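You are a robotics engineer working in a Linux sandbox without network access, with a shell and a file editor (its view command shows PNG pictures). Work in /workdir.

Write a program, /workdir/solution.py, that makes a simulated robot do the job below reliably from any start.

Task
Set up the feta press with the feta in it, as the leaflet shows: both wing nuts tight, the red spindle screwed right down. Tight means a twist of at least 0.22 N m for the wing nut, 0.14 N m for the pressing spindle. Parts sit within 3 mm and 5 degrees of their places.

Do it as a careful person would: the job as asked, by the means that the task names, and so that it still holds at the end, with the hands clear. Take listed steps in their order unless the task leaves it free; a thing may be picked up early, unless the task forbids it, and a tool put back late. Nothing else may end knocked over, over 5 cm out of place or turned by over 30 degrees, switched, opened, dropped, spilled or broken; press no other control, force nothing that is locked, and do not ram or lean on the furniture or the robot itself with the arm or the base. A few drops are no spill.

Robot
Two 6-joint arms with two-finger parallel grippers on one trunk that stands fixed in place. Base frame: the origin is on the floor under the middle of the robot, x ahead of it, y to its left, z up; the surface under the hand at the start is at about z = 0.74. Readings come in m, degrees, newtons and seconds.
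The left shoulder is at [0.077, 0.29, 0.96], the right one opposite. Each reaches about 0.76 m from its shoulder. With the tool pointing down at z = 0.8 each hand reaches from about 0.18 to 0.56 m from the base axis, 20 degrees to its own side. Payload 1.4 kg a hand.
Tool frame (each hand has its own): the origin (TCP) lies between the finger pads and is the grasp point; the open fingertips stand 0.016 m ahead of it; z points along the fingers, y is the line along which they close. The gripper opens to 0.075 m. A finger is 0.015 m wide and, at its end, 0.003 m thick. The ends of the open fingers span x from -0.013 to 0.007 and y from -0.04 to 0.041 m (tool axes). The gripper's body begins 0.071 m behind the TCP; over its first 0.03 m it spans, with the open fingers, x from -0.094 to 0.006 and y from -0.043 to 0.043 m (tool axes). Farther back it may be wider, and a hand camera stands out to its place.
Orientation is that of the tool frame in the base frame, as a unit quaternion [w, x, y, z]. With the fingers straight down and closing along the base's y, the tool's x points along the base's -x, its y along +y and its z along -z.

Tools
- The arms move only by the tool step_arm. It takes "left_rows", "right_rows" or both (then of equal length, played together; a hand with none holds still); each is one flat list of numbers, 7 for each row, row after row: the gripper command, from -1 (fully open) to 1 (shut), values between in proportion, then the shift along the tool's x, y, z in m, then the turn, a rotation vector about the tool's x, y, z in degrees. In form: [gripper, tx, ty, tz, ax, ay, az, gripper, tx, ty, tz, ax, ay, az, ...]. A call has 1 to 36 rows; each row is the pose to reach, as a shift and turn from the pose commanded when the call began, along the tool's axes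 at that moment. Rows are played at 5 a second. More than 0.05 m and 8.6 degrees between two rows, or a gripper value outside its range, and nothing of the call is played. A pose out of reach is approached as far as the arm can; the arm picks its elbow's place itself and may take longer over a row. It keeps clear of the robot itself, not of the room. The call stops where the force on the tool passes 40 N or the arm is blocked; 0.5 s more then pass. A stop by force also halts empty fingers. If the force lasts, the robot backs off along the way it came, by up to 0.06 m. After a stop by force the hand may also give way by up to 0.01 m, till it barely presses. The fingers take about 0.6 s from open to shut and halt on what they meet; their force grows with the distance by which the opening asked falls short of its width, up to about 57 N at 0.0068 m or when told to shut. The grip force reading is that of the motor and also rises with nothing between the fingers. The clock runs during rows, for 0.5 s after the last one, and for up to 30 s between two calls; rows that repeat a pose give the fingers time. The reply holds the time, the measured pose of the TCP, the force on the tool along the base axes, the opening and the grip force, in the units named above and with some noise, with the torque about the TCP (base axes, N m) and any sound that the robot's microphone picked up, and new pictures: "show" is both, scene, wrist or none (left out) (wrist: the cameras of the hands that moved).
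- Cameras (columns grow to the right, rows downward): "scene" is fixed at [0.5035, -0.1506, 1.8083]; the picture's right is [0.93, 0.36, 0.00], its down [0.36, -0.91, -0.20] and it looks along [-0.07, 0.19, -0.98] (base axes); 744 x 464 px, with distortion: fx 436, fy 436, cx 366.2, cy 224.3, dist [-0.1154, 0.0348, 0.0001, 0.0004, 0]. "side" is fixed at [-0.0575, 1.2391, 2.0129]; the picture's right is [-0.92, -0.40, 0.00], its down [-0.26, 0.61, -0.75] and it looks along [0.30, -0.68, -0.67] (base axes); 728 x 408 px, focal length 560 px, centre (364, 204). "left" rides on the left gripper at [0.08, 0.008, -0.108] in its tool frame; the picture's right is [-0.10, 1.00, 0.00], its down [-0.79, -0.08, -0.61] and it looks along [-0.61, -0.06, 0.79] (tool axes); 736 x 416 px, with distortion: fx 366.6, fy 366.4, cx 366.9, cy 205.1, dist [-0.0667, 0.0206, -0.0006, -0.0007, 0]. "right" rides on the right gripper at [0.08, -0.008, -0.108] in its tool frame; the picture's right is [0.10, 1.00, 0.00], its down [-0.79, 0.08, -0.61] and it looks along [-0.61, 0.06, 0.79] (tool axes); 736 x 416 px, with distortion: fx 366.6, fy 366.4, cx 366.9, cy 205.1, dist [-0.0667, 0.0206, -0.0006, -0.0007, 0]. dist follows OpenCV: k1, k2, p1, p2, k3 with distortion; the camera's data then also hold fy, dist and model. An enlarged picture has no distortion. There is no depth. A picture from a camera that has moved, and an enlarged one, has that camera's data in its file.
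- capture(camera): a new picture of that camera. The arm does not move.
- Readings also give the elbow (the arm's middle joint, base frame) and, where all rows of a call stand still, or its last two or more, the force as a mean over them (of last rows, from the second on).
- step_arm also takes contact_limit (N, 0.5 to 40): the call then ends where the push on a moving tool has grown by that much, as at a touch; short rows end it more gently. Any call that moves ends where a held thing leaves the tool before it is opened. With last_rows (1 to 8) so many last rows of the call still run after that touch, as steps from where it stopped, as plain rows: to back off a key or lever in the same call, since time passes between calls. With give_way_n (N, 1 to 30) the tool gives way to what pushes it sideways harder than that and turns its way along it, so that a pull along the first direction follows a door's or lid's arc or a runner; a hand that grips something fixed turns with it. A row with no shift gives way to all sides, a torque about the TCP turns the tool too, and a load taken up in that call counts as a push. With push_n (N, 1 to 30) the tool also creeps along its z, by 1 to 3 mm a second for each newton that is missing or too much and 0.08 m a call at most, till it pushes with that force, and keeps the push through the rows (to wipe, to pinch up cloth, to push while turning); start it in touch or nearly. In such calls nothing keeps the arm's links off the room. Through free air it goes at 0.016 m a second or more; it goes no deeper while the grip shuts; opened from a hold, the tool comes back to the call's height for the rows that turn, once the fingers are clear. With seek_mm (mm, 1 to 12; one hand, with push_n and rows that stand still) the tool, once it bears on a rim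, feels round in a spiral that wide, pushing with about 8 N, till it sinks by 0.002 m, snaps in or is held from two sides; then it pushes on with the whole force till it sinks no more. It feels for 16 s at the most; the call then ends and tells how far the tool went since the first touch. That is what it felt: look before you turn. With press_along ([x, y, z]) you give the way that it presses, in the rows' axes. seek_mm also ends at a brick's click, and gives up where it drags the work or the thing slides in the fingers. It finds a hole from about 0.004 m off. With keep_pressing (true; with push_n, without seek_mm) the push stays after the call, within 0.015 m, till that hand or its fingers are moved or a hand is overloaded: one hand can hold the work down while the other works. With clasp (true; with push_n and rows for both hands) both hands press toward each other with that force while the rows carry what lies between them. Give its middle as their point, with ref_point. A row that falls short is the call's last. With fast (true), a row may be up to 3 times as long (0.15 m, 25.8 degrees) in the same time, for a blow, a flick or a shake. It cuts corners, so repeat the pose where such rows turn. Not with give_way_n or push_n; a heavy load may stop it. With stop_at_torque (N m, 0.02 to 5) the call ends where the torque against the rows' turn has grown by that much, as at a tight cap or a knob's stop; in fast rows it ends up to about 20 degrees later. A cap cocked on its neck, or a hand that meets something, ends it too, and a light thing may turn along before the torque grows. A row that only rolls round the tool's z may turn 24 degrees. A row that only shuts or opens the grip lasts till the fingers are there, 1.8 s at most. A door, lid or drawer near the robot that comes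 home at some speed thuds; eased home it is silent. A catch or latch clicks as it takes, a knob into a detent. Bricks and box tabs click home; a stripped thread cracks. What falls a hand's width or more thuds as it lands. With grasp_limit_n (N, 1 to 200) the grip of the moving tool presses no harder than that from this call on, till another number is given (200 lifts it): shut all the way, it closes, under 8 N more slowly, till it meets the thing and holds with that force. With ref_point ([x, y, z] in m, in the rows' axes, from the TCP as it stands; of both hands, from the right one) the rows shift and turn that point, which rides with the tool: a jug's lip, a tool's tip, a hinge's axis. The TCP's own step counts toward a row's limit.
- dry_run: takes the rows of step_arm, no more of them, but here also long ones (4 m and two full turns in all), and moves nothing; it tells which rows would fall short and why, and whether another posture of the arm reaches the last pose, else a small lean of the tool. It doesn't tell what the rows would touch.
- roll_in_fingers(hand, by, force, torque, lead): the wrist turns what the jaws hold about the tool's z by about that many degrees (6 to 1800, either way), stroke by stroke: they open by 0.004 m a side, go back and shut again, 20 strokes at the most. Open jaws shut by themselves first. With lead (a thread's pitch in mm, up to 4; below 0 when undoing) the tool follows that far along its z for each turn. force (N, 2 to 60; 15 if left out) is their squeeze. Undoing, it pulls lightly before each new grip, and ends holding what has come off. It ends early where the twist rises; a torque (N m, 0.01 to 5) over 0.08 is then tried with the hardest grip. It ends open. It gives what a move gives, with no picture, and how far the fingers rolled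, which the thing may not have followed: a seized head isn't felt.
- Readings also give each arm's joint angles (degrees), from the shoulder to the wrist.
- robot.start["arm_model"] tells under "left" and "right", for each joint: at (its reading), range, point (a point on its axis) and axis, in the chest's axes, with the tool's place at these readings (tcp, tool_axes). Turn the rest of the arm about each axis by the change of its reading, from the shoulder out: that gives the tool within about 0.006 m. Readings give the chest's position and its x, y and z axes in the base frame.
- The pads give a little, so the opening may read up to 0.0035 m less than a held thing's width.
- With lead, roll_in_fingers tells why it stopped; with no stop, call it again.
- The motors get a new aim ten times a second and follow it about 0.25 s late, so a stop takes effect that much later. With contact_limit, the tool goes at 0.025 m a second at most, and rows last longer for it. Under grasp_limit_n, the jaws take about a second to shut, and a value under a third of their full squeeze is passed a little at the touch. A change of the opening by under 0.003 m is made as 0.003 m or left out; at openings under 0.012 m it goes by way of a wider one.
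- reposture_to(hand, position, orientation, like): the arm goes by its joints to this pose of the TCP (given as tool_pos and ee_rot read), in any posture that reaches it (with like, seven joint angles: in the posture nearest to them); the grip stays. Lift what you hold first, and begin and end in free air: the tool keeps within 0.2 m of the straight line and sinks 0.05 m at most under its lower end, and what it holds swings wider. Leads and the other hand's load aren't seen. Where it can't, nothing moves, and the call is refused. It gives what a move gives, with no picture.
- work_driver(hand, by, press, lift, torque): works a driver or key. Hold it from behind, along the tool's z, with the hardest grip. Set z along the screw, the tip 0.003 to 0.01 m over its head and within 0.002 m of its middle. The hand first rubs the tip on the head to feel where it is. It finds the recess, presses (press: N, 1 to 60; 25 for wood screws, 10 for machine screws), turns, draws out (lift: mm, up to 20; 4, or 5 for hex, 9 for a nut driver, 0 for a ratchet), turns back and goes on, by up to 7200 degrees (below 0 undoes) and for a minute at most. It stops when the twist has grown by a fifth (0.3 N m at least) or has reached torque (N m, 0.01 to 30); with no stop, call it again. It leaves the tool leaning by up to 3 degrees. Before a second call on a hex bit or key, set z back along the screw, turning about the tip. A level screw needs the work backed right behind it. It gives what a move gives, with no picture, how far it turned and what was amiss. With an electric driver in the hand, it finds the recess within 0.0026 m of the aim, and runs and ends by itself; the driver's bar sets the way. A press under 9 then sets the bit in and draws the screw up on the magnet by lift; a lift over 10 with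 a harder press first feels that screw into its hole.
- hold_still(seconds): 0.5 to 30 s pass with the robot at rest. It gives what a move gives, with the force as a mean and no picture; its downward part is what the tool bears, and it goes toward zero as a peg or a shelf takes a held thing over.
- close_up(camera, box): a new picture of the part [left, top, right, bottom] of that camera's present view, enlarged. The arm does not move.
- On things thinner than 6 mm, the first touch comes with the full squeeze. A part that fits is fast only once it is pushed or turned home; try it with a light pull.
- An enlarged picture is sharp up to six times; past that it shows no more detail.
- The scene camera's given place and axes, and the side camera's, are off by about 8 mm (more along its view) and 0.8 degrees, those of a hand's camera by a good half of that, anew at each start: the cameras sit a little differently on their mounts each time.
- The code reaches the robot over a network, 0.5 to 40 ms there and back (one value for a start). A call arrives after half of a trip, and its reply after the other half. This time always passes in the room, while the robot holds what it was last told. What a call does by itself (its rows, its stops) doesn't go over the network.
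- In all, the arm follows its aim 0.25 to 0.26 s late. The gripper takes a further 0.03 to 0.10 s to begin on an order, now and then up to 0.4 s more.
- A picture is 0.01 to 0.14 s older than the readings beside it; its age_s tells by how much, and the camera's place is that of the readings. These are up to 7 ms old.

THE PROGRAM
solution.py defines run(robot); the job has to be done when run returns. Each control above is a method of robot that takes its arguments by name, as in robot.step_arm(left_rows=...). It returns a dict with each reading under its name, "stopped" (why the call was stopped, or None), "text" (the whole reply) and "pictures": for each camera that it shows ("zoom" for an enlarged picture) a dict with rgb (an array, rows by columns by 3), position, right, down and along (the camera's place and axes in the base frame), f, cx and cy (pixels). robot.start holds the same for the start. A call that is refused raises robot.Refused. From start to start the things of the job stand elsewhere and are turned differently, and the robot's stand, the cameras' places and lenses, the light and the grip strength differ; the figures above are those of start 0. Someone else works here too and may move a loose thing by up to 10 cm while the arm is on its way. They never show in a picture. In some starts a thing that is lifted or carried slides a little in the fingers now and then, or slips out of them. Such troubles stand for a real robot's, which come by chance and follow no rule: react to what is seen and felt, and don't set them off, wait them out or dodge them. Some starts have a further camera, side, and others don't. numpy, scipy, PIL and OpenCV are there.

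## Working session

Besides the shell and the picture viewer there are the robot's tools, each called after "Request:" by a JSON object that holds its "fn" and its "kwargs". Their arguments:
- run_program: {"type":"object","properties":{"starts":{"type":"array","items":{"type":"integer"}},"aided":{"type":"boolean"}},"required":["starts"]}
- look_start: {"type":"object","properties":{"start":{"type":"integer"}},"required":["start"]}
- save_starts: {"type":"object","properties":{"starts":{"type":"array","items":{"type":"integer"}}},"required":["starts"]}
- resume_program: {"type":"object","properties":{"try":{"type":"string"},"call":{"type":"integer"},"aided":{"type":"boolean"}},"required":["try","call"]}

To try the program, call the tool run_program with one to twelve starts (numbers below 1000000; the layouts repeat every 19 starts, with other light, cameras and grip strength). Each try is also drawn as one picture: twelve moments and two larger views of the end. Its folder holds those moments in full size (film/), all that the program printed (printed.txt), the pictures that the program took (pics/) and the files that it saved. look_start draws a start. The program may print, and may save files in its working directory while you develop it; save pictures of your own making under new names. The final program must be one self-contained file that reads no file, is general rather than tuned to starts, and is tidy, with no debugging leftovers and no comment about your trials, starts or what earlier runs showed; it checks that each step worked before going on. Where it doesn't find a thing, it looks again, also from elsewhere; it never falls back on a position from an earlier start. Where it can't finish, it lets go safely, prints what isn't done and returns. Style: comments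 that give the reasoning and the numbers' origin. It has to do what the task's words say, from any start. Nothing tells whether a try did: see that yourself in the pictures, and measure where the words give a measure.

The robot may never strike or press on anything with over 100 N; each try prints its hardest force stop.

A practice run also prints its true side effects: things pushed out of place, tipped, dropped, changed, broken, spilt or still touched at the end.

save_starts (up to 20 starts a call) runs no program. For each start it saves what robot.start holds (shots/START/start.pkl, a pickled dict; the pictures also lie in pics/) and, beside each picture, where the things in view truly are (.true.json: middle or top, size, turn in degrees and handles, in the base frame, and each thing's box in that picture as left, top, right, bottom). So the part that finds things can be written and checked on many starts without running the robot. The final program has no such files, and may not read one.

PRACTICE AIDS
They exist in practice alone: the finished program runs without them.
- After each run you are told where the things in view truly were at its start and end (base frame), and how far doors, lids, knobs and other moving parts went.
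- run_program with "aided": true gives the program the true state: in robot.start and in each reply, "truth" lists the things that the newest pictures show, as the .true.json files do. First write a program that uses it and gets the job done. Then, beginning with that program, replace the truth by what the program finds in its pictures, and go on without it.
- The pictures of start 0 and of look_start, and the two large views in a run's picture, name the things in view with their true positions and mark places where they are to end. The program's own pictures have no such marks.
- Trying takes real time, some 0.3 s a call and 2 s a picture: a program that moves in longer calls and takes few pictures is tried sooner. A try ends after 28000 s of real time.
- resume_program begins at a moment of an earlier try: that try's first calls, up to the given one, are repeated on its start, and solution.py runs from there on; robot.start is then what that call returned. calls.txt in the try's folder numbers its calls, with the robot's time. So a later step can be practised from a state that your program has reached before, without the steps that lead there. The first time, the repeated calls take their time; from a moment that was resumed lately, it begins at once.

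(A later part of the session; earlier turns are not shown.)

```bash
cd /workdir; head -c 7500 runs/003_start0/printed.txt; ls runs/003_start0/pics | grep png
```

```text
/workdir/runs/003_start0 ['.link', 'solution.py', 'printed.txt', 'pics'] True 2 3.13.15 (main, Aug  5 2026, 12:25:43) [GCC 15.3.0]
matmul 0.16283249855041504
left err mm [0.4 1.9 1.7] deg [0.1 0.  0.2] None [1.5, -0.2, 0.6] [-0.4, -8.1, 0.0, 107.2, 80.9, 90.1, -0.2] 2.64
time_s: 2.3
left_tool_pos: [0.2504, 0.3019, 1.0017]
left_ee_rot: [0.0, -0.002, 1.0, 0.001]
left_wrist_force: [1.5, -0.2, 0.6]
left_mean force: [0.26, 0.39, 0.0]
left_torque: [0.01, 0.0, 0.0]
left_gripper_width: 0.075
left_gripper_force: 0.1
left_joint angles: [-0.4, -8.1, 0.0, 107.2, 80.9, 90.1, -0.2]
left_elbow: [0.0434, 0.2999, 1.221]
right_tool_pos: [0.3154, -0.1087, 0.9669]
right_ee_rot: [-0.001, -0.002, 1.0, -0.001]
right_wrist_force: [-0.1, 0.6, 0.8]
right_mean force: [-0.23, 0.46, 0.31]
right_torque: [0.01, -0.01, 0.01]
right_gripper_width: 0.075
right_gripper_force: 0.0
right_joint angles: [32.6, 18.5, 0.0, 85.9, 75.7, 90.0, 32.3]
right_elbow: [0.1469, -0.2439, 1.2098]
left joints allow a turn about the tool's z of: [120.0, -130.0]
chest position: [-0.0001, -0.0003, 0.9599]
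chest axes: [[1.0, 0.0, 0.0], [0.0, 1.0, 0.0], [0.0, 0.0, 1.0]]
dict_keys(['stopped', 'text', 'time_s', 'left_tool_pos', 'left_ee_rot', 'left_wrist_force', 'left_mean force', 'left_torque', 'left_gripper_width', 'left_gripper_force', 'left_joint angles', 'left_elbow', 'right_tool_pos', 'right_ee_rot', 'right_wrist_force', 'right_mean force', 'right_torque', 'right_gripper_width', 'right_gripper_force', 'right_joint angles', 'right_elbow', "left joints allow a turn about the tool's z of", 'chest position', 'chest axes', 'pictures'])
{'position': array([0.1702, 0.309 , 1.1086]), 'right': array([0.0945, 0.9956, 0.0018]), 'down': array([ 0.7867, -0.0757,  0.6127]), 'along': array([ 0.6102, -0.0565, -0.7903]), 'f': 366.6, 'cx': 366.9, 'cy': 205.1, 'fy': 366.4, 'dist': array([-0.0667,  0.0206, -0.0006, -0.0007,  0.    ]), 'model': 'radial', 'age_s': 0.112}
left hand would fall short: row 1 (row 1: joint 4 at its end (1 is at the shoulder); short by 0.331 m and 0.0 degrees; no clear posture reaches the last pose from here)
right err mm [-1.9 -1.1  1.6] deg [-0.3  0.3  0. ] None [-1.9, -0.3, 0.5] [27.5, 37.8, 0.0, 72.2, 70.5, 90.1, 27.5] 1.16
right err mm [-1.1 -0.4  1.2] deg [-0.2  0.2  0. ] None [-1.0, -0.3, -0.8] [27.5, 38.2, 0.0, 71.6, 70.5, 90.1, 27.5] 0.89
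right err mm [-0.6  0.4  0.7] deg [-0.2  0.1  0. ] None [-1.4, -0.7, -0.2] [27.5, 38.4, 0.0, 71.2, 70.6, 90.1, 27.5] 1.65
right err mm [0.2 0.9 0.6] deg [-0.1 -0.1  0. ] None [0.4, -0.1, -0.8] [27.5, 38.7, 0.0, 70.7, 70.5, 90.1, 27.4] 0.89
right err mm [0.3 0.8 1. ] deg [ 0.  -0.2 -0.1] None [-1.5, -0.3, -0.3] [27.4, 38.9, 0.0, 70.4, 70.6, 90.1, 27.4] 0.84
right err mm [1.  1.3 0.6] deg [ 0.  -0.2  0. ] None [-0.9, 0.1, 0.3] [27.4, 39.2, 0.0, 70.0, 70.7, 90.1, 27.4] 0.92
right err mm [1.3 1.7 0.2] deg [ 0.  -0.2 -0.1] None [-2.0, -1.8, 0.2] [27.3, 39.6, 0.0, 69.3, 70.9, 90.1, 27.4] 1.89
right err mm [0.9 1.4 0.6] deg [ 0.  -0.2 -0.2] None [-0.9, -0.3, -0.3] [27.2, 39.7, 0.0, 69.1, 71.0, 90.1, 27.4] 1.22
right err mm [0.6 0.8 1. ] deg [ 0.  -0.2 -0.2] None [-1.7, -0.7, -0.7] [27.1, 39.8, 0.0, 68.8, 71.2, 90.1, 27.3] 0.85
right err mm [-0.4  0.2 -0.3] deg [-0.2  0.1 -0.2] None [1.6, 1.4, 0.3] [27.2, 39.7, 0.0, 69.4, 71.1, 90.1, 27.3] 1.28
right err mm [-0.2  0.2 -1.2] deg [-0.2  0.2 -0.1] None [1.2, -0.1, -0.1] [27.2, 39.6, 0.0, 69.7, 71.0, 90.1, 27.4] 1.91
right err mm [-0.8 -0.3 -0.7] deg [-0.3  0.3 -0.1] None [0.4, 0.6, 0.0] [27.2, 39.3, 0.0, 70.2, 70.9, 90.1, 27.4] 0.95
right err mm [ 0.1 -0.4 -0.7] deg [-0.3  0.3 -0.1] None [1.6, 1.1, 0.3] [27.2, 39.3, 0.0, 70.2, 70.9, 90.1, 27.3] 0.95
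right err mm [-0.3 -1.2 -1.6] deg [-0.3  0.3 -0.1] None [1.2, 0.9, -0.2] [27.2, 38.8, 0.0, 71.1, 70.4, 90.1, 27.3] 1.26
right err mm [-1.1 -0.7 -1.2] deg [-0.3  0.3  0.1] None [1.3, 0.4, -0.2] [27.4, 38.5, 0.0, 71.6, 70.3, 90.1, 27.4] 1.77
right err mm [-0.9 -0.5 -1. ] deg [-0.3  0.2  0.1] None [1.8, 1.2, 0.2] [27.5, 38.3, 0.0, 71.9, 70.2, 90.1, 27.4] 1.14
right err mm [-0.4 -0.4 -0.9] deg [-0.3  0.2  0.2] None [1.1, 0.1, -0.4] [27.6, 38.1, 0.0, 72.1, 70.1, 90.1, 27.4] 1.09
right err mm [-0.5 -1.  -0.9] deg [-0.2  0.2  0.2] None [-0.4, -0.7, -1.0] [27.6, 38.2, 0.0, 72.0, 70.1, 90.1, 27.4] 1.26
right err mm [ 0.6 -0.3  0.5] deg [-0.1 -0.1  0.3] None [-0.8, -0.3, 0.3] [27.7, 38.2, 0.0, 71.6, 70.2, 90.1, 27.5] 1.56
right err mm [ 0.4 -0.8  0.5] deg [-0.1 -0.1  0.3] None [-0.7, -0.3, -0.8] [27.8, 38.2, 0.0, 71.6, 70.2, 90.1, 27.5] 0.87
right err mm [ 0.1 -1.6  0. ] deg [-0.1 -0.1  0.3] None [-0.6, -0.4, 0.5] [27.9, 38.2, 0.0, 71.6, 70.1, 90.1, 27.5] 0.85
right err mm [ 0.8 -0.3  0.9] deg [ 0.  -0.2  0.3] None [-2.2, -0.5, -0.1] [28.1, 38.4, 0.0, 71.0, 70.3, 90.1, 27.7] 0.88
right err mm [0.9 0.2 0.7] deg [ 0.  -0.3  0.5] None [-1.4, -1.2, -0.2] [28.3, 38.6, 0.0, 70.9, 70.3, 90.1, 27.9] 1.84
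right err mm [0.8 0.5 1.3] deg [ 0.  -0.3  0.5] None [-0.1, 0.2, -0.1] [28.4, 38.7, 0.0, 70.6, 70.5, 90.1, 28.1] 0.83
right err mm [1.1 0.2 0.9] deg [ 0.  -0.2  0.5] None [-1.5, -1.1, -0.1] [28.5, 38.9, 0.0, 70.3, 70.6, 90.1, 28.1] 0.8
right err mm [0.7 0.8 0.6] deg [ 0.  -0.2  0.3] None [0.5, 0.7, 0.7] [28.5, 38.9, 0.0, 70.5, 70.5, 90.1, 28.1] 1.24
right err mm [-0.2  0.2 -0.4] deg [-0.2  0.1  0.2] None [1.1, 0.9, -0.2] [28.3, 38.8, 0.0, 70.8, 70.5, 90.1, 28.1] 1.51
right err mm [-0.7  0.3 -1.1] deg [-0.2  0.2  0.1] None [1.2, 0.5, 1.0] [28.2, 38.8, 0.0, 71.1, 70.4, 90.1, 28.1] 0.88
right err mm [-0.3  0.8 -1.1] deg [-0.2  0.2  0. ] None [-0.2, 1.0, -0.3] [28.1, 38.8, 0.0, 71.0, 70.5, 90.1, 28.1] 0.87
right err mm [-0.6  1.1 -0.9] deg [-0.2  0.2  0. ] None [0.8, 0.5, -0.5] [28.1, 38.6, 0.0, 71.3, 70.4, 90.1, 28.1] 0.83
right err mm [-0.5  0.7 -0.9] deg [-0.2  0.2 -0.2] None [0.8, 1.4, 0.4] [27.9, 38.5, 0.0, 71.5, 70.3, 90.1, 28.1] 1.51
right err mm [-0.3 -0.1 -0.8] deg [-0.2  0.2 -0.3] None [1.1, 0.4, 0.5] [27.7, 38.3, 0.0, 71.9, 70.2, 90.1, 27.9] 1.23
right err mm [-0.3  0.8 -0.8] deg [-0.2  0.2 -0.3] None [0.5, 1.8, 0.0] [27.7, 38.3, 0.0, 71.9, 70.2, 90.1, 27.9] 1.13
right err mm [-0.2  0.6 -1. ] deg [-0.2  0.1 -0.2] None [1.4, 1.0, -0.1] [27.6, 38.1, 0.0, 71.9, 70.2, 90.1, 27.9] 1.15
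right err mm [ 0.6  1.4 -0.4] deg [-0.1 -0.1 -0.2] None [-0.3, 0.4, -0.6] [27.6, 38.2, 0.0, 71.4, 70.4, 90.1, 27.9] 1.59
right err mm [ 0.2  0.8 -1.3] deg [-0.1  0.  -0.2] None [1.2, 0.3, -0.9] [27.6, 38.1, 0.0, 71.6, 70.5, 90.1, 27.8] 1.0
right err mm [ 0.8  0.3 -1.6] deg [-0.1  0.  -0.2] None [0.2, -0.4, -1.1] [27.5, 38.1, 0.0, 71.4, 70.6, 90.1, 27.8] 0.87
right err mm [ 0.9  0.5 -1.2] deg [-0.1 -0.1 -0.2] None [1.2, 0.5, -0.1] [27.5, 38.0, 0.0, 71.2, 70.7, 90.1, 27.8] 0.97
right err mm [ 0.3  0.5 -1.7] deg [-0.1  0.  -0.2] None [0.1, 0.1, -2.1] [27.6, 38.0, 0.0, 71.1, 71.0, 90.1, 27.8] 1.59
right err mm [ 0.2  0.7 -2. ] deg [-0.1  0.  -0.2] None [-0.8, -0.8, -1.1] [27.6, 38.0, 0.0, 70.9, 71.1, 90.1, 27.8] 1.22
right err mm [ 0.7  0.4 -0.5] deg [-0.1  0.  -0.2] None [-1.1, 0.3, -0.6] [27.6, 38.0, 0.0, 70.4, 71.6, 90.1, 27.8] 1.29
right err mm [ 0.1  0.3 -0.5] deg [-0.2  0.1 -0.2] None [1.0, 1.1, 0.2] [27.6, 37.9, 0.0, 70.7, 71.5, 90.1, 27.8] 1.29
right err mm [-0.4  0.1 -0.3] deg [-0.2  0.2 -0.2] None [0.5, 1.0, 0.1] [27.6, 37.9, 0.0, 70.8, 71.5, 90.1, 27.8] 1.84
right err mm [-0.2 -0.2  0.8] deg [-0.2  0.2 -0.2] None [0.8, 0.7, 0.1] [27.5, 38.0, 0.0, 70.8, 71.5, 90.1, 27.7] 1.24
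right err mm [-0.5 -0.2  0.3] deg [-0.2  0.2 -0.2] None [0.6, 0.0, 0.9] [27.5, 37.9, 0.0, 71.2, 71.1, 90.1, 27.7] 1.41
right err mm [-000_left.png
000_right.png
000_scene.png
000_side.png
001_left.png
064_right.png
064_scene.png
065_zoom.png
066_right.png
066_scene.png
067_zoom.png
068_right.png
068_scene.png
069_zoom.png
070_right.png
070_scene.png
071_zoom.png
```

```bash
cd /workdir; cat > dev/mont.py <<'EOF'
import sys, cv2, numpy as np
# usage: mont.py out cols scale files...
out,cols,sc=sys.argv[1],int(sys.argv[2]),float(sys.argv[3])
ims=[cv2.imread(f) for f in sys.argv[4:]]
H=max(i.shape[0] for i in ims);W=max(i.shape[1] for i in ims)
cells=[]
for f,i in zip(sys.argv[4:],ims):
    c=np.zeros((H,W,3),np.uint8);c[:i.shape[0],:i.shape[1]]=i
    c=cv2.resize(c,None,fx=sc,fy=sc,interpolation=cv2.INTER_AREA if sc<1 else cv2.INTER_CUBIC)
    cv2.putText(c,f.split('/')[-1][:-4],(4,14),0,0.45,(0,0,255),1);cells.append(c)
while len(cells)%cols: cells.append(cells[0]*0)
cv2.imwrite(out,np.vstack([np.hstack(cells[k:k+cols]) for k in range(0,len(cells),cols)]))
EOF
P=runs/003_start0/pics; python3 dev/mont.py pics/m.png 2 1 $P/065_zoom.png $P/067_zoom.png $P/069_zoom.png $P/071_zoom.png $P/064_right.png $P/066_right.png
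```

```text
(no output)
```

View /workdir/pics/m.png

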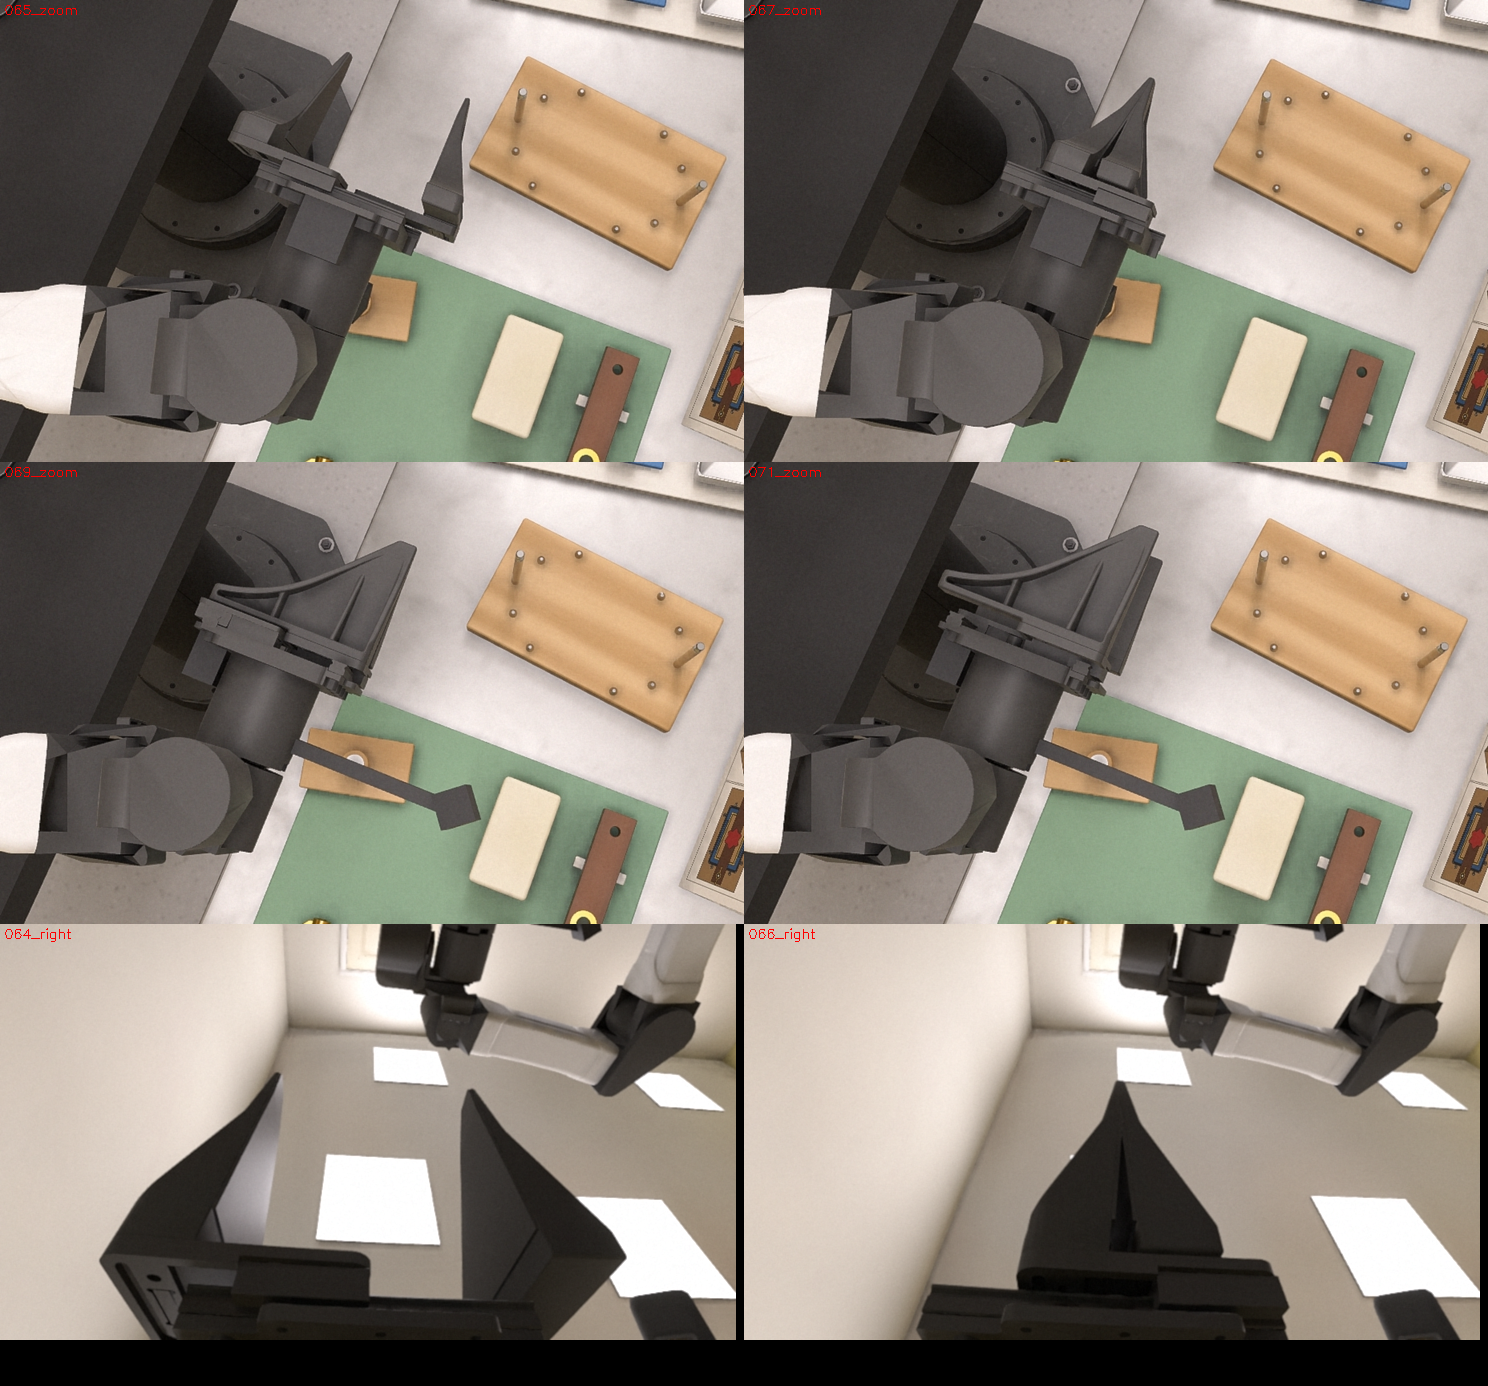

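```bash
cd /workdir; cat > /tmp/b.py <<'EOF'
import json,cv2,numpy as np
from scipy.spatial.transform import Rotation as Ro
DOWN=np.diag([-1.,1,-1])
def rot(ax,d): return Ro.from_euler(ax,d,degrees=True).as_matrix()
Ra=rot('z',90)@rot('y',-90)@DOWN; Rb=Ra@rot('z',-90)
out=[]
for n,R,ax,off in [('065',Ra,1,-0.01),('067',Ra,1,-0.01),('069',Rb,0,0.0)]:
    c=json.load(open(f'runs/003_start0/pics/{n}_zoom.json')); im=cv2.imread(f'runs/003_start0/pics/{n}_zoom.png')
    S=2.4
    a,z=np.meshgrid(np.arange(-125*S,125*S)/S/1000,np.arange(-230*S,50*S)/S/1000)
    P=np.zeros(a.shape+(3,));P[...,ax]=a;P[...,2]=z;P[...,1-ax]=off
    W=P@R.T+[0.42,-0.02,1.15]-np.array(c['position'])
    d=W@c['along'];u=c['cx']+c['f']*(W@c['right'])/d;v=c['cy']+c['f']*(W@c['down'])/d
    o=cv2.remap(im,u.astype('f4'),v.astype('f4'),cv2.INTER_CUBIC)
    o=(255*(o/255.)**0.55).astype('u1')
    for g in range(-120,125,20):
        cv2.line(o,(int((g+125)*S),0),(int((g+125)*S),o.shape[0]),(255,0,0),1);cv2.putText(o,str(g),(int((g+125)*S)+2,12),0,0.4,(0,0,255))
    for g in range(-220,50,20):
        cv2.line(o,(0,int((g+230)*S)),(o.shape[1],int((g+230)*S)),(255,0,0),1);cv2.putText(o,str(g),(2,int((g+230)*S)-2),0,0.4,(0,0,255))
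    out.append(o)
cv2.imwrite('pics/m.png',np.hstack(out))
EOF
python3 /tmp/b.py
```

```text
(no output)
```

View /workdir/pics/m.png

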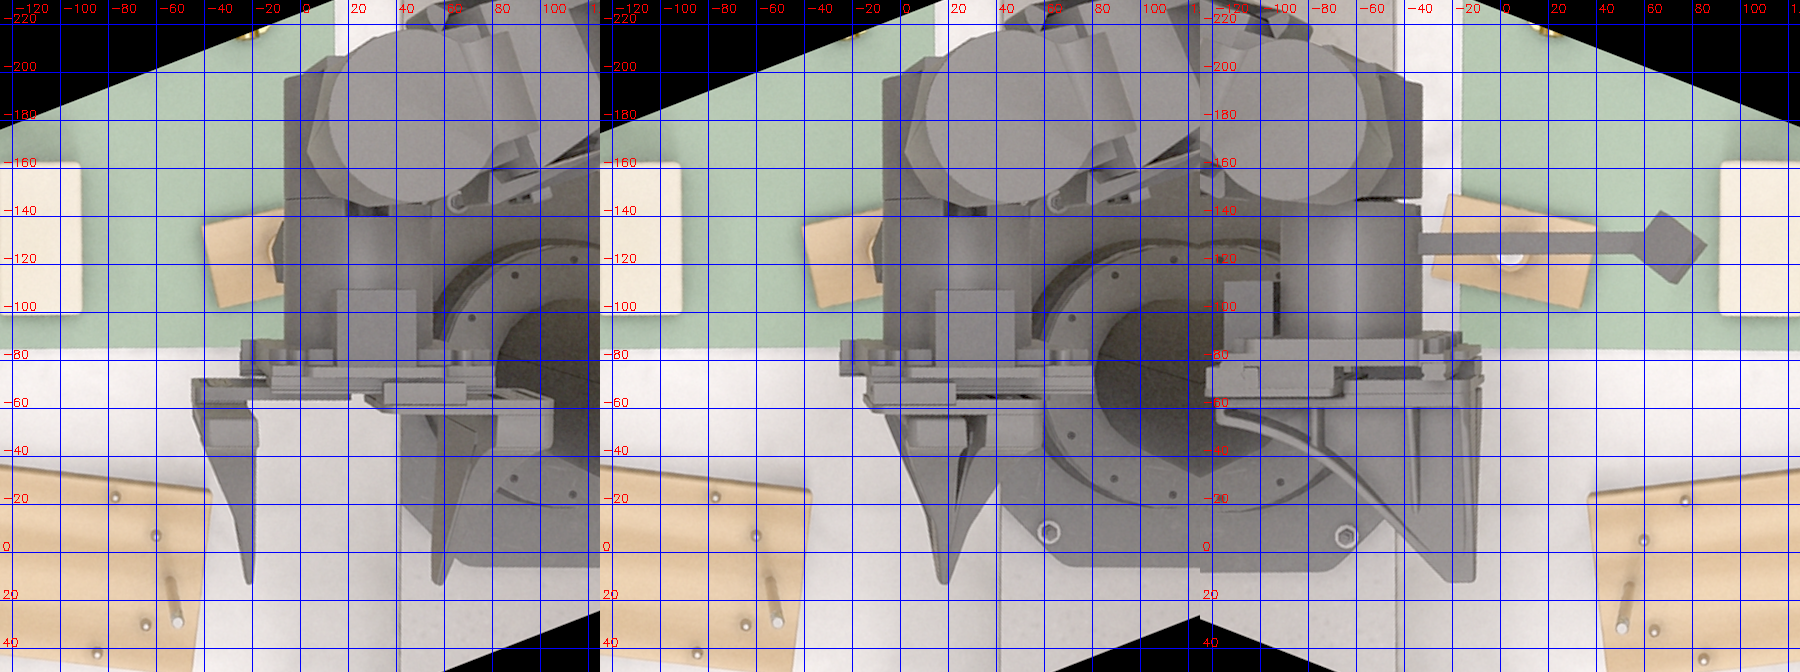

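```bash
cd /workdir
cat > dev/x0.py <<'EOF'
import os, sys, time, pickle
import numpy as np
from scipy.spatial.transform import Rotation as Ro
def pose(r,h):
    T=np.eye(4); q=r[h+'_ee_rot']; T[:3,:3]=Ro.from_quat([q[1],q[2],q[3],q[0]]).as_matrix(); T[:3,3]=r[h+'_tool_pos']; return T
def mk(p,R):
    T=np.eye(4);T[:3,:3]=R;T[:3,3]=p;return T
DOWN=np.diag([-1.,1,-1])
def rot(ax,d): return Ro.from_euler(ax,d,degrees=True).as_matrix()
def ik(h,T):
    x,z,p=T[:3,0],T[:3,2],T[:3,3]
    W=p-0.1665*z-0.0443*x-np.array([0.06,0.3 if h=='left' else -0.3,0.96])
    az=np.arctan2(W[1],W[0]); r=np.array([np.cos(az),np.sin(az),0]); l=np.array([-r[1],r[0],0])
    b=np.arcsin(z@l); ph=np.arctan2(z@r,z[2])%(2*np.pi)
    xr=np.cos(ph)*r-np.sin(ph)*np.array([0,0,1]); roll=np.arctan2(np.cross(xr,x)@z,xr@x)
    u=np.hypot(W[0],W[1])-0.02-0.0738*np.sin(ph); v=W[2]-0.0738*np.cos(ph); d=np.hypot(u,v)
    if d>0.51: return None
    a=np.arccos((0.264**2+d*d-0.2522**2)/(2*0.264*d)); e=np.arccos((d*d-0.264**2-0.2522**2)/(2*0.264*0.2522))
    q2=np.arctan2(u,v)-a; q3=e+np.radians(13.76); q=np.degrees([az,q2,q3,ph-q2-q3,b,roll])
    if abs(q[3])>86 or abs(q[4])>86 or abs(q[5])>115 or q[2]>172 or q[1]<-86: return None
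    return q
class Rig:
    def __init__(s,robot):
        s.robot=robot; s.cmd={h:pose(robot.start,h) for h in('left','right')}; s.grip={'left':-1,'right':-1}; s.log=[]
    def go(s,h,T,g=None,quiet=True,step=0.04,**kw):
        if g is not None: s.grip[h]=g
        D=np.linalg.inv(s.cmd[h])@T; rv=Ro.from_matrix(D[:3,:3]).as_rotvec(degrees=True)
        n=int(max(2,np.ceil(np.linalg.norm(D[:3,3])/step),np.ceil(np.linalg.norm(rv)/8)))
        rows=[]
        for i in list(range(1,n+1))+[n,n]: rows+=[s.grip[h],*(D[:3,3]*i/n),*(rv*i/n)]
        r=s.robot.step_arm(**{h+'_rows':[float(x) for x in rows]},**kw); s.cmd[h]=T
        M=pose(r,h); s.last=r
        if not quiet or r['stopped']: print(h,'at',np.round(M[:3,3]*1000,1),'err',np.round((M[:3,3]-T[:3,3])*1000,1),np.round(Ro.from_matrix(M[:3,:3]@T[:3,:3].T).as_rotvec(degrees=True),1),r['stopped'],r.get(h+'_mean force',r[h+'_wrist_force']),r[h+'_torque'],r[h+'_gripper_width'],r[h+'_gripper_force'])
        return r
def pix(p,P):
    c=np.array(P)-p['position']; x=(c@p['right'])/(c@p['along']); y=(c@p['down'])/(c@p['along'])
    k=1+p['dist'][0]*(x*x+y*y)+p['dist'][1]*(x*x+y*y)**2 if 'dist' in p else 1
    return p['cx']+p['f']*x*k,p['cy']+p['f']*y*k
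def box(p,P,w):
    u,v=pix(p,P); H,W=p['rgb'].shape[:2]; h=w*H/W
    u=np.clip(u,w/2,W-w/2); v=np.clip(v,h/2,H-h/2)
    return [int(u-w/2),int(v-h/2),int(u+w/2),int(v+h/2)]
EOF
cat > solution.py <<'EOF'
import sys; sys.path.insert(0,'/workdir/dev')
from x0 import *
def run(robot):
    R=Rig(robot); tr=robot.start['truth']; log=[]
    R.go('left',mk([0.15,0.55,1.0],rot('z',70)@DOWN)); r=R.go('right',mk([0.15,-0.55,1.0],rot('z',-70)@DOWN),show='scene')
    sp=r['pictures']['scene']
    for o in tr:
        if 'size' not in o or 'board' in o['name'] or 'leaf' in o['name']: continue
        for cam,p in(('scene',sp),('side',robot.start['pictures']['side'])):
            z=robot.close_up(camera=cam,box=box(p,o['centre'],124 if cam=='side' or o['size'][0]<0.15 else 170))
            log.append(dict(name=o['name'],cam=cam,pic=z['pictures']['zoom'],obj=o))
    for o in tr:
        if 'size' not in o or 'board' in o['name'] or 'leaf' in o['name']: continue
        c=np.array(o['centre']); h='left' if c[1]>0 else 'right'
        az=np.degrees(np.arctan2(c[1]-(0.3 if h=='left' else -0.3),c[0]-0.06))
        for yaw,tilt in[(0,0),(-60,15),(60,15),(0,40)]:
            Rm=rot('z',az+yaw)@rot('y',-tilt)@DOWN
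            d=np.array([-np.sin(np.radians(22)),0,np.cos(np.radians(22))])
            for dist in np.arange(0.2,0.5,0.01):
                p=c-Rm@(d*dist+[0.08,0,-0.108]); T=mk(p,Rm)
                if p[2]>0.915 and ik(h,T) is not None: break
            else: continue
            r=R.go(h,T,show='wrist'); p=r['pictures'][h]
            log.append(dict(name=o['name'],cam=h,pic=p,obj=o,tool=pose(r,h),q=r[h+'_joint angles'],full=True))
            w=int(np.clip(366*(max(o['size'])*1.8+0.06)/dist,150,736))
            if w<600:
                z=robot.close_up(camera=h,box=box(p,c,w)); log.append(dict(name=o['name'],cam=h,pic=z['pictures']['zoom'],obj=o,tool=pose(r,h)))
        if o['name']=='cheese mould' or o['name']=='spacer tube': R.go('left',mk([0.2,0.45,1.0],rot('z',40)@DOWN))
    pickle.dump((tr,log),open('log.pkl','wb'))
EOF
```

```text
(no output)
```

Request:
{"fn": "run_program", "kwargs": {"starts": [0,4], "aided": true}}

```text
start 0: the program ran to its end; ended at 115 s after 101 calls; force stops 0; side effects: none; picture: runs/004_start0/film.png
truly, at the start (base frame, m): press base middle [0.544, 0.073, 0.807], turned 174.0 degrees; drip tray middle [0.62, 0.324, 0.761], turned -80.0 degrees; drain plate middle [0.5, 0.304, 0.766], turned -80.0 degrees; cheese mould middle [0.36, 0.324, 0.779], turned 87.0 degrees; feta block middle [0.544, -0.147, 0.772], turned -89.0 degrees; pressing plate middle [0.381, -0.139, 0.767], turned 13.0 degrees; cross bar middle [0.63, -0.196, 0.769], turned -89.0 degrees; spacer tube middle [0.439, 0.425, 0.795], turned -80.0 degrees; spacer tube middle [0.538, 0.442, 0.795], turned -80.0 degrees; wing nut middle [0.472, -0.279, 0.76], turned 38.0 degrees; wing nut middle [0.408, -0.292, 0.76],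 turned 7.0 degrees; pressing spindle middle [0.571, -0.251, 0.783], turned -123.0 degrees; green prep board middle [0.51, -0.197, 0.757], turned -89.0 degrees; white prep board middle [0.504, 0.34, 0.753], turned -80.0 degrees
truly, at the end (base frame, m): press base middle [0.544, 0.073, 0.807], turned 174.0 degrees; drip tray middle [0.62, 0.324, 0.761], turned -80.0 degrees; drain plate middle [0.5, 0.304, 0.766], turned -80.0 degrees; cheese mould middle [0.36, 0.324, 0.779], turned 87.0 degrees; feta block middle [0.544, -0.147, 0.772], turned -89.0 degrees; pressing plate middle [0.381, -0.139, 0.767], turned 13.0 degrees; cross bar middle [0.63, -0.196, 0.769], turned -89.0 degrees; spacer tube middle [0.439, 0.425, 0.795], turned -80.0 degrees; spacer tube middle [0.538, 0.442, 0.795], turned -80.0 degrees; wing nut middle [0.472, -0.279, 0.76], turned 38.0 degrees; wing nut middle [0.408, -0.292, 0.76], turned 7.0 degrees; pressing spindle middle [0.571, -0.251, 0.783], turned -123.0 degrees; green prep board middle [0.51, -0.197, 0.757], turned -89.0 degrees; red lead middle [0.656, -0.46, 0.743]; white prep board middle [0.504, 0.34, 0.753], turned -80.0 degrees

start 4: the program ran to its end; ended at 133 s after 109 calls; force stops 0; side effects: none; picture: runs/004_start4/film.png
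truly, at the start (base frame, m): press base middle [0.495, 0.131, 0.807], turned 162.0 degrees; drip tray middle [0.578, 0.359, 0.761], turned -93.0 degrees; drain plate middle [0.456, 0.365, 0.766], turned -93.0 degrees; cheese mould middle [0.336, 0.437, 0.779], turned -138.0 degrees; feta block middle [0.509, -0.097, 0.772], turned -94.0 degrees; pressing plate middle [0.41, -0.077, 0.767], turned -36.0 degrees; cross bar middle [0.59, -0.153, 0.769], turned -94.0 degrees; spacer tube middle [0.423, 0.497, 0.795], turned -93.0 degrees; spacer tube middle [0.523, 0.492, 0.795], turned -93.0 degrees; wing nut middle [0.422, -0.244, 0.76], turned -158.0 degrees; wing nut middle [0.356, -0.208, 0.763], turned -94.0 degrees; pressing spindle middle [0.461, -0.184, 0.773], turned 166.0 degrees; white prep board middle [0.468, 0.4, 0.753], turned -93.0 degrees; red lead middle [0.606, -0.41, 0.743]; green prep board middle [0.471, -0.145, 0.757], turned -94.0 degrees; blue lead middle [0.606, -0.56, 0.743]
truly, at the end (base frame, m): press base middle [0.495, 0.131, 0.807], turned 162.0 degrees; drip tray middle [0.578, 0.359, 0.761], turned -93.0 degrees; drain plate middle [0.456, 0.365, 0.766], turned -93.0 degrees; cheese mould middle [0.336, 0.437, 0.779], turned -138.0 degrees; feta block middle [0.509, -0.097, 0.772], turned -94.0 degrees; pressing plate middle [0.41, -0.077, 0.767], turned -36.0 degrees; cross bar middle [0.59, -0.153, 0.769], turned -94.0 degrees; spacer tube middle [0.423, 0.497, 0.795], turned -93.0 degrees; spacer tube middle [0.523, 0.492, 0.795], turned -93.0 degrees; wing nut middle [0.422, -0.244, 0.76], turned -158.0 degrees; wing nut middle [0.356, -0.208, 0.763], turned -94.0 degrees; pressing spindle middle [0.461, -0.184, 0.773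], turned 166.0 degrees; green prep board middle [0.471, -0.145, 0.757], turned -94.0 degrees; red lead middle [0.606, -0.41, 0.743]; white prep board middle [0.468, 0.4, 0.753], turned -93.0 degrees
```

```bash
cd /workdir; ls runs; for d in runs/00[4-9]*; do stat -c '%y %n' $d/solution.py $d/log.pkl; done
```

```text
001_start0
003_start0
004_start0
004_start4
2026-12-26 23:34:13.523794181 +0000 runs/004_start0/solution.py
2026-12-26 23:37:18.562521524 +0000 runs/004_start0/log.pkl
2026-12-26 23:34:14.146269526 +0000 runs/004_start4/solution.py
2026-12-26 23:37:43.866522592 +0000 runs/004_start4/log.pkl
```

```bash
cd /workdir; cat > /tmp/c.py <<'EOF'
import pickle,cv2,numpy as np,sys
tr,log=pickle.load(open(sys.argv[1],'rb'))
names=sys.argv[2].split(',')
ims=[]
for i,l in enumerate(log):
    if any(n in l['name'] for n in names) and l['cam']!='side':
        nxt=log[i+1] if i+1<len(log) else {}
        if l.get('full') and nxt.get('tool') is not None and not nxt.get('full'): continue
        im=np.zeros((464,744,3),'u1'); a=l['pic']['rgb'][:,:,::-1]; im[:a.shape[0],:a.shape[1]]=a[:464,:744]
        cv2.putText(im,str(i),(5,25),0,0.8,(0,0,255),2); ims.append(cv2.resize(im,None,fx=float(sys.argv[3]),fy=float(sys.argv[3]),interpolation=cv2.INTER_AREA))
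C=int(sys.argv[4])
while len(ims)%C: ims.append(ims[0]*0)
cv2.imwrite('pics/m.png',np.vstack([np.hstack(ims[k:k+C]) for k in range(0,len(ims),C)]))
EOF
python3 /tmp/c.py runs/004_start4/log.pkl nut,spindle 0.65 3
```

```text
(no output)
```

View /workdir/pics/m.png

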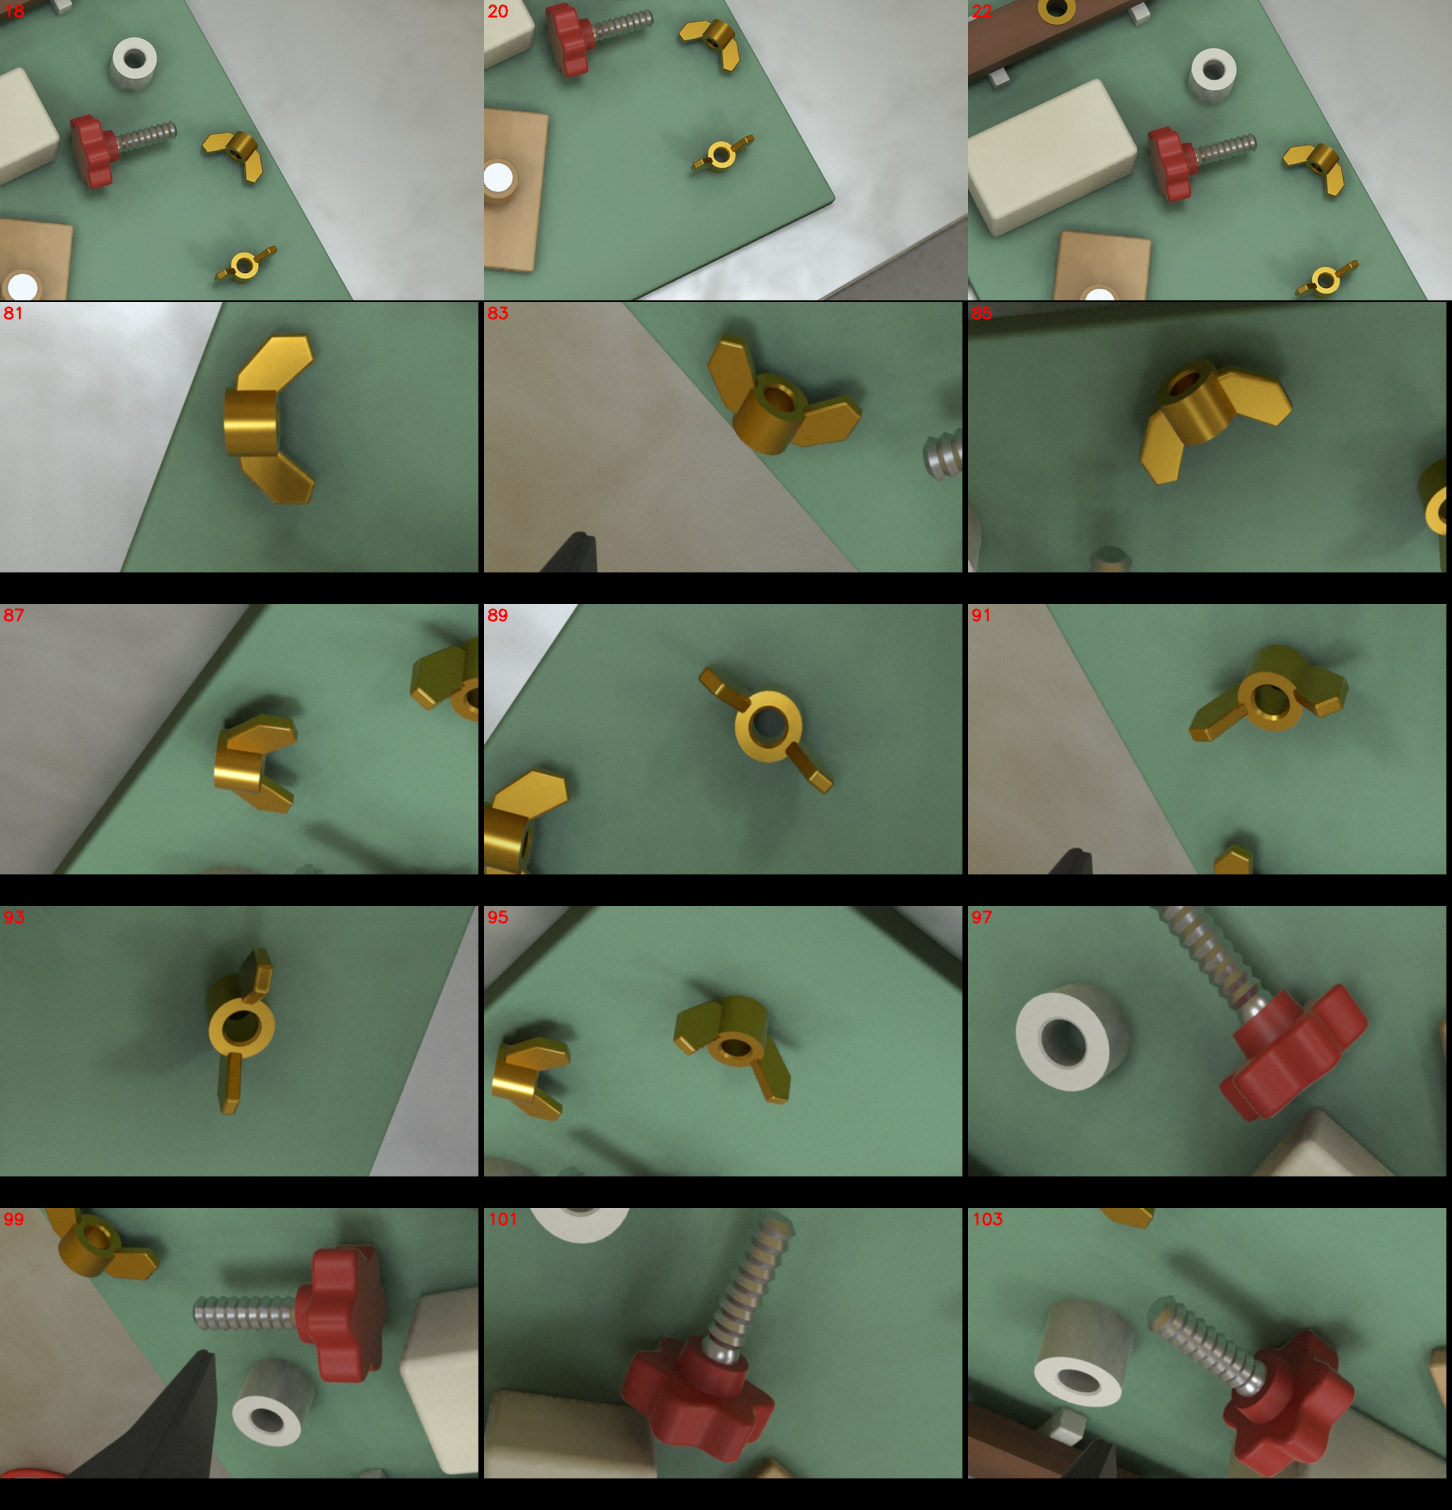

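```bash
cd /workdir; python3 /tmp/c.py runs/004_start4/log.pkl base,tray,drain,bar 0.6 4; cp pics/m.png pics/m1.png;  python3 /tmp/c.py runs/004_start4/log.pkl mould,feta,'pressing plate',tube 0.45 5
```

```text
(no output)
```

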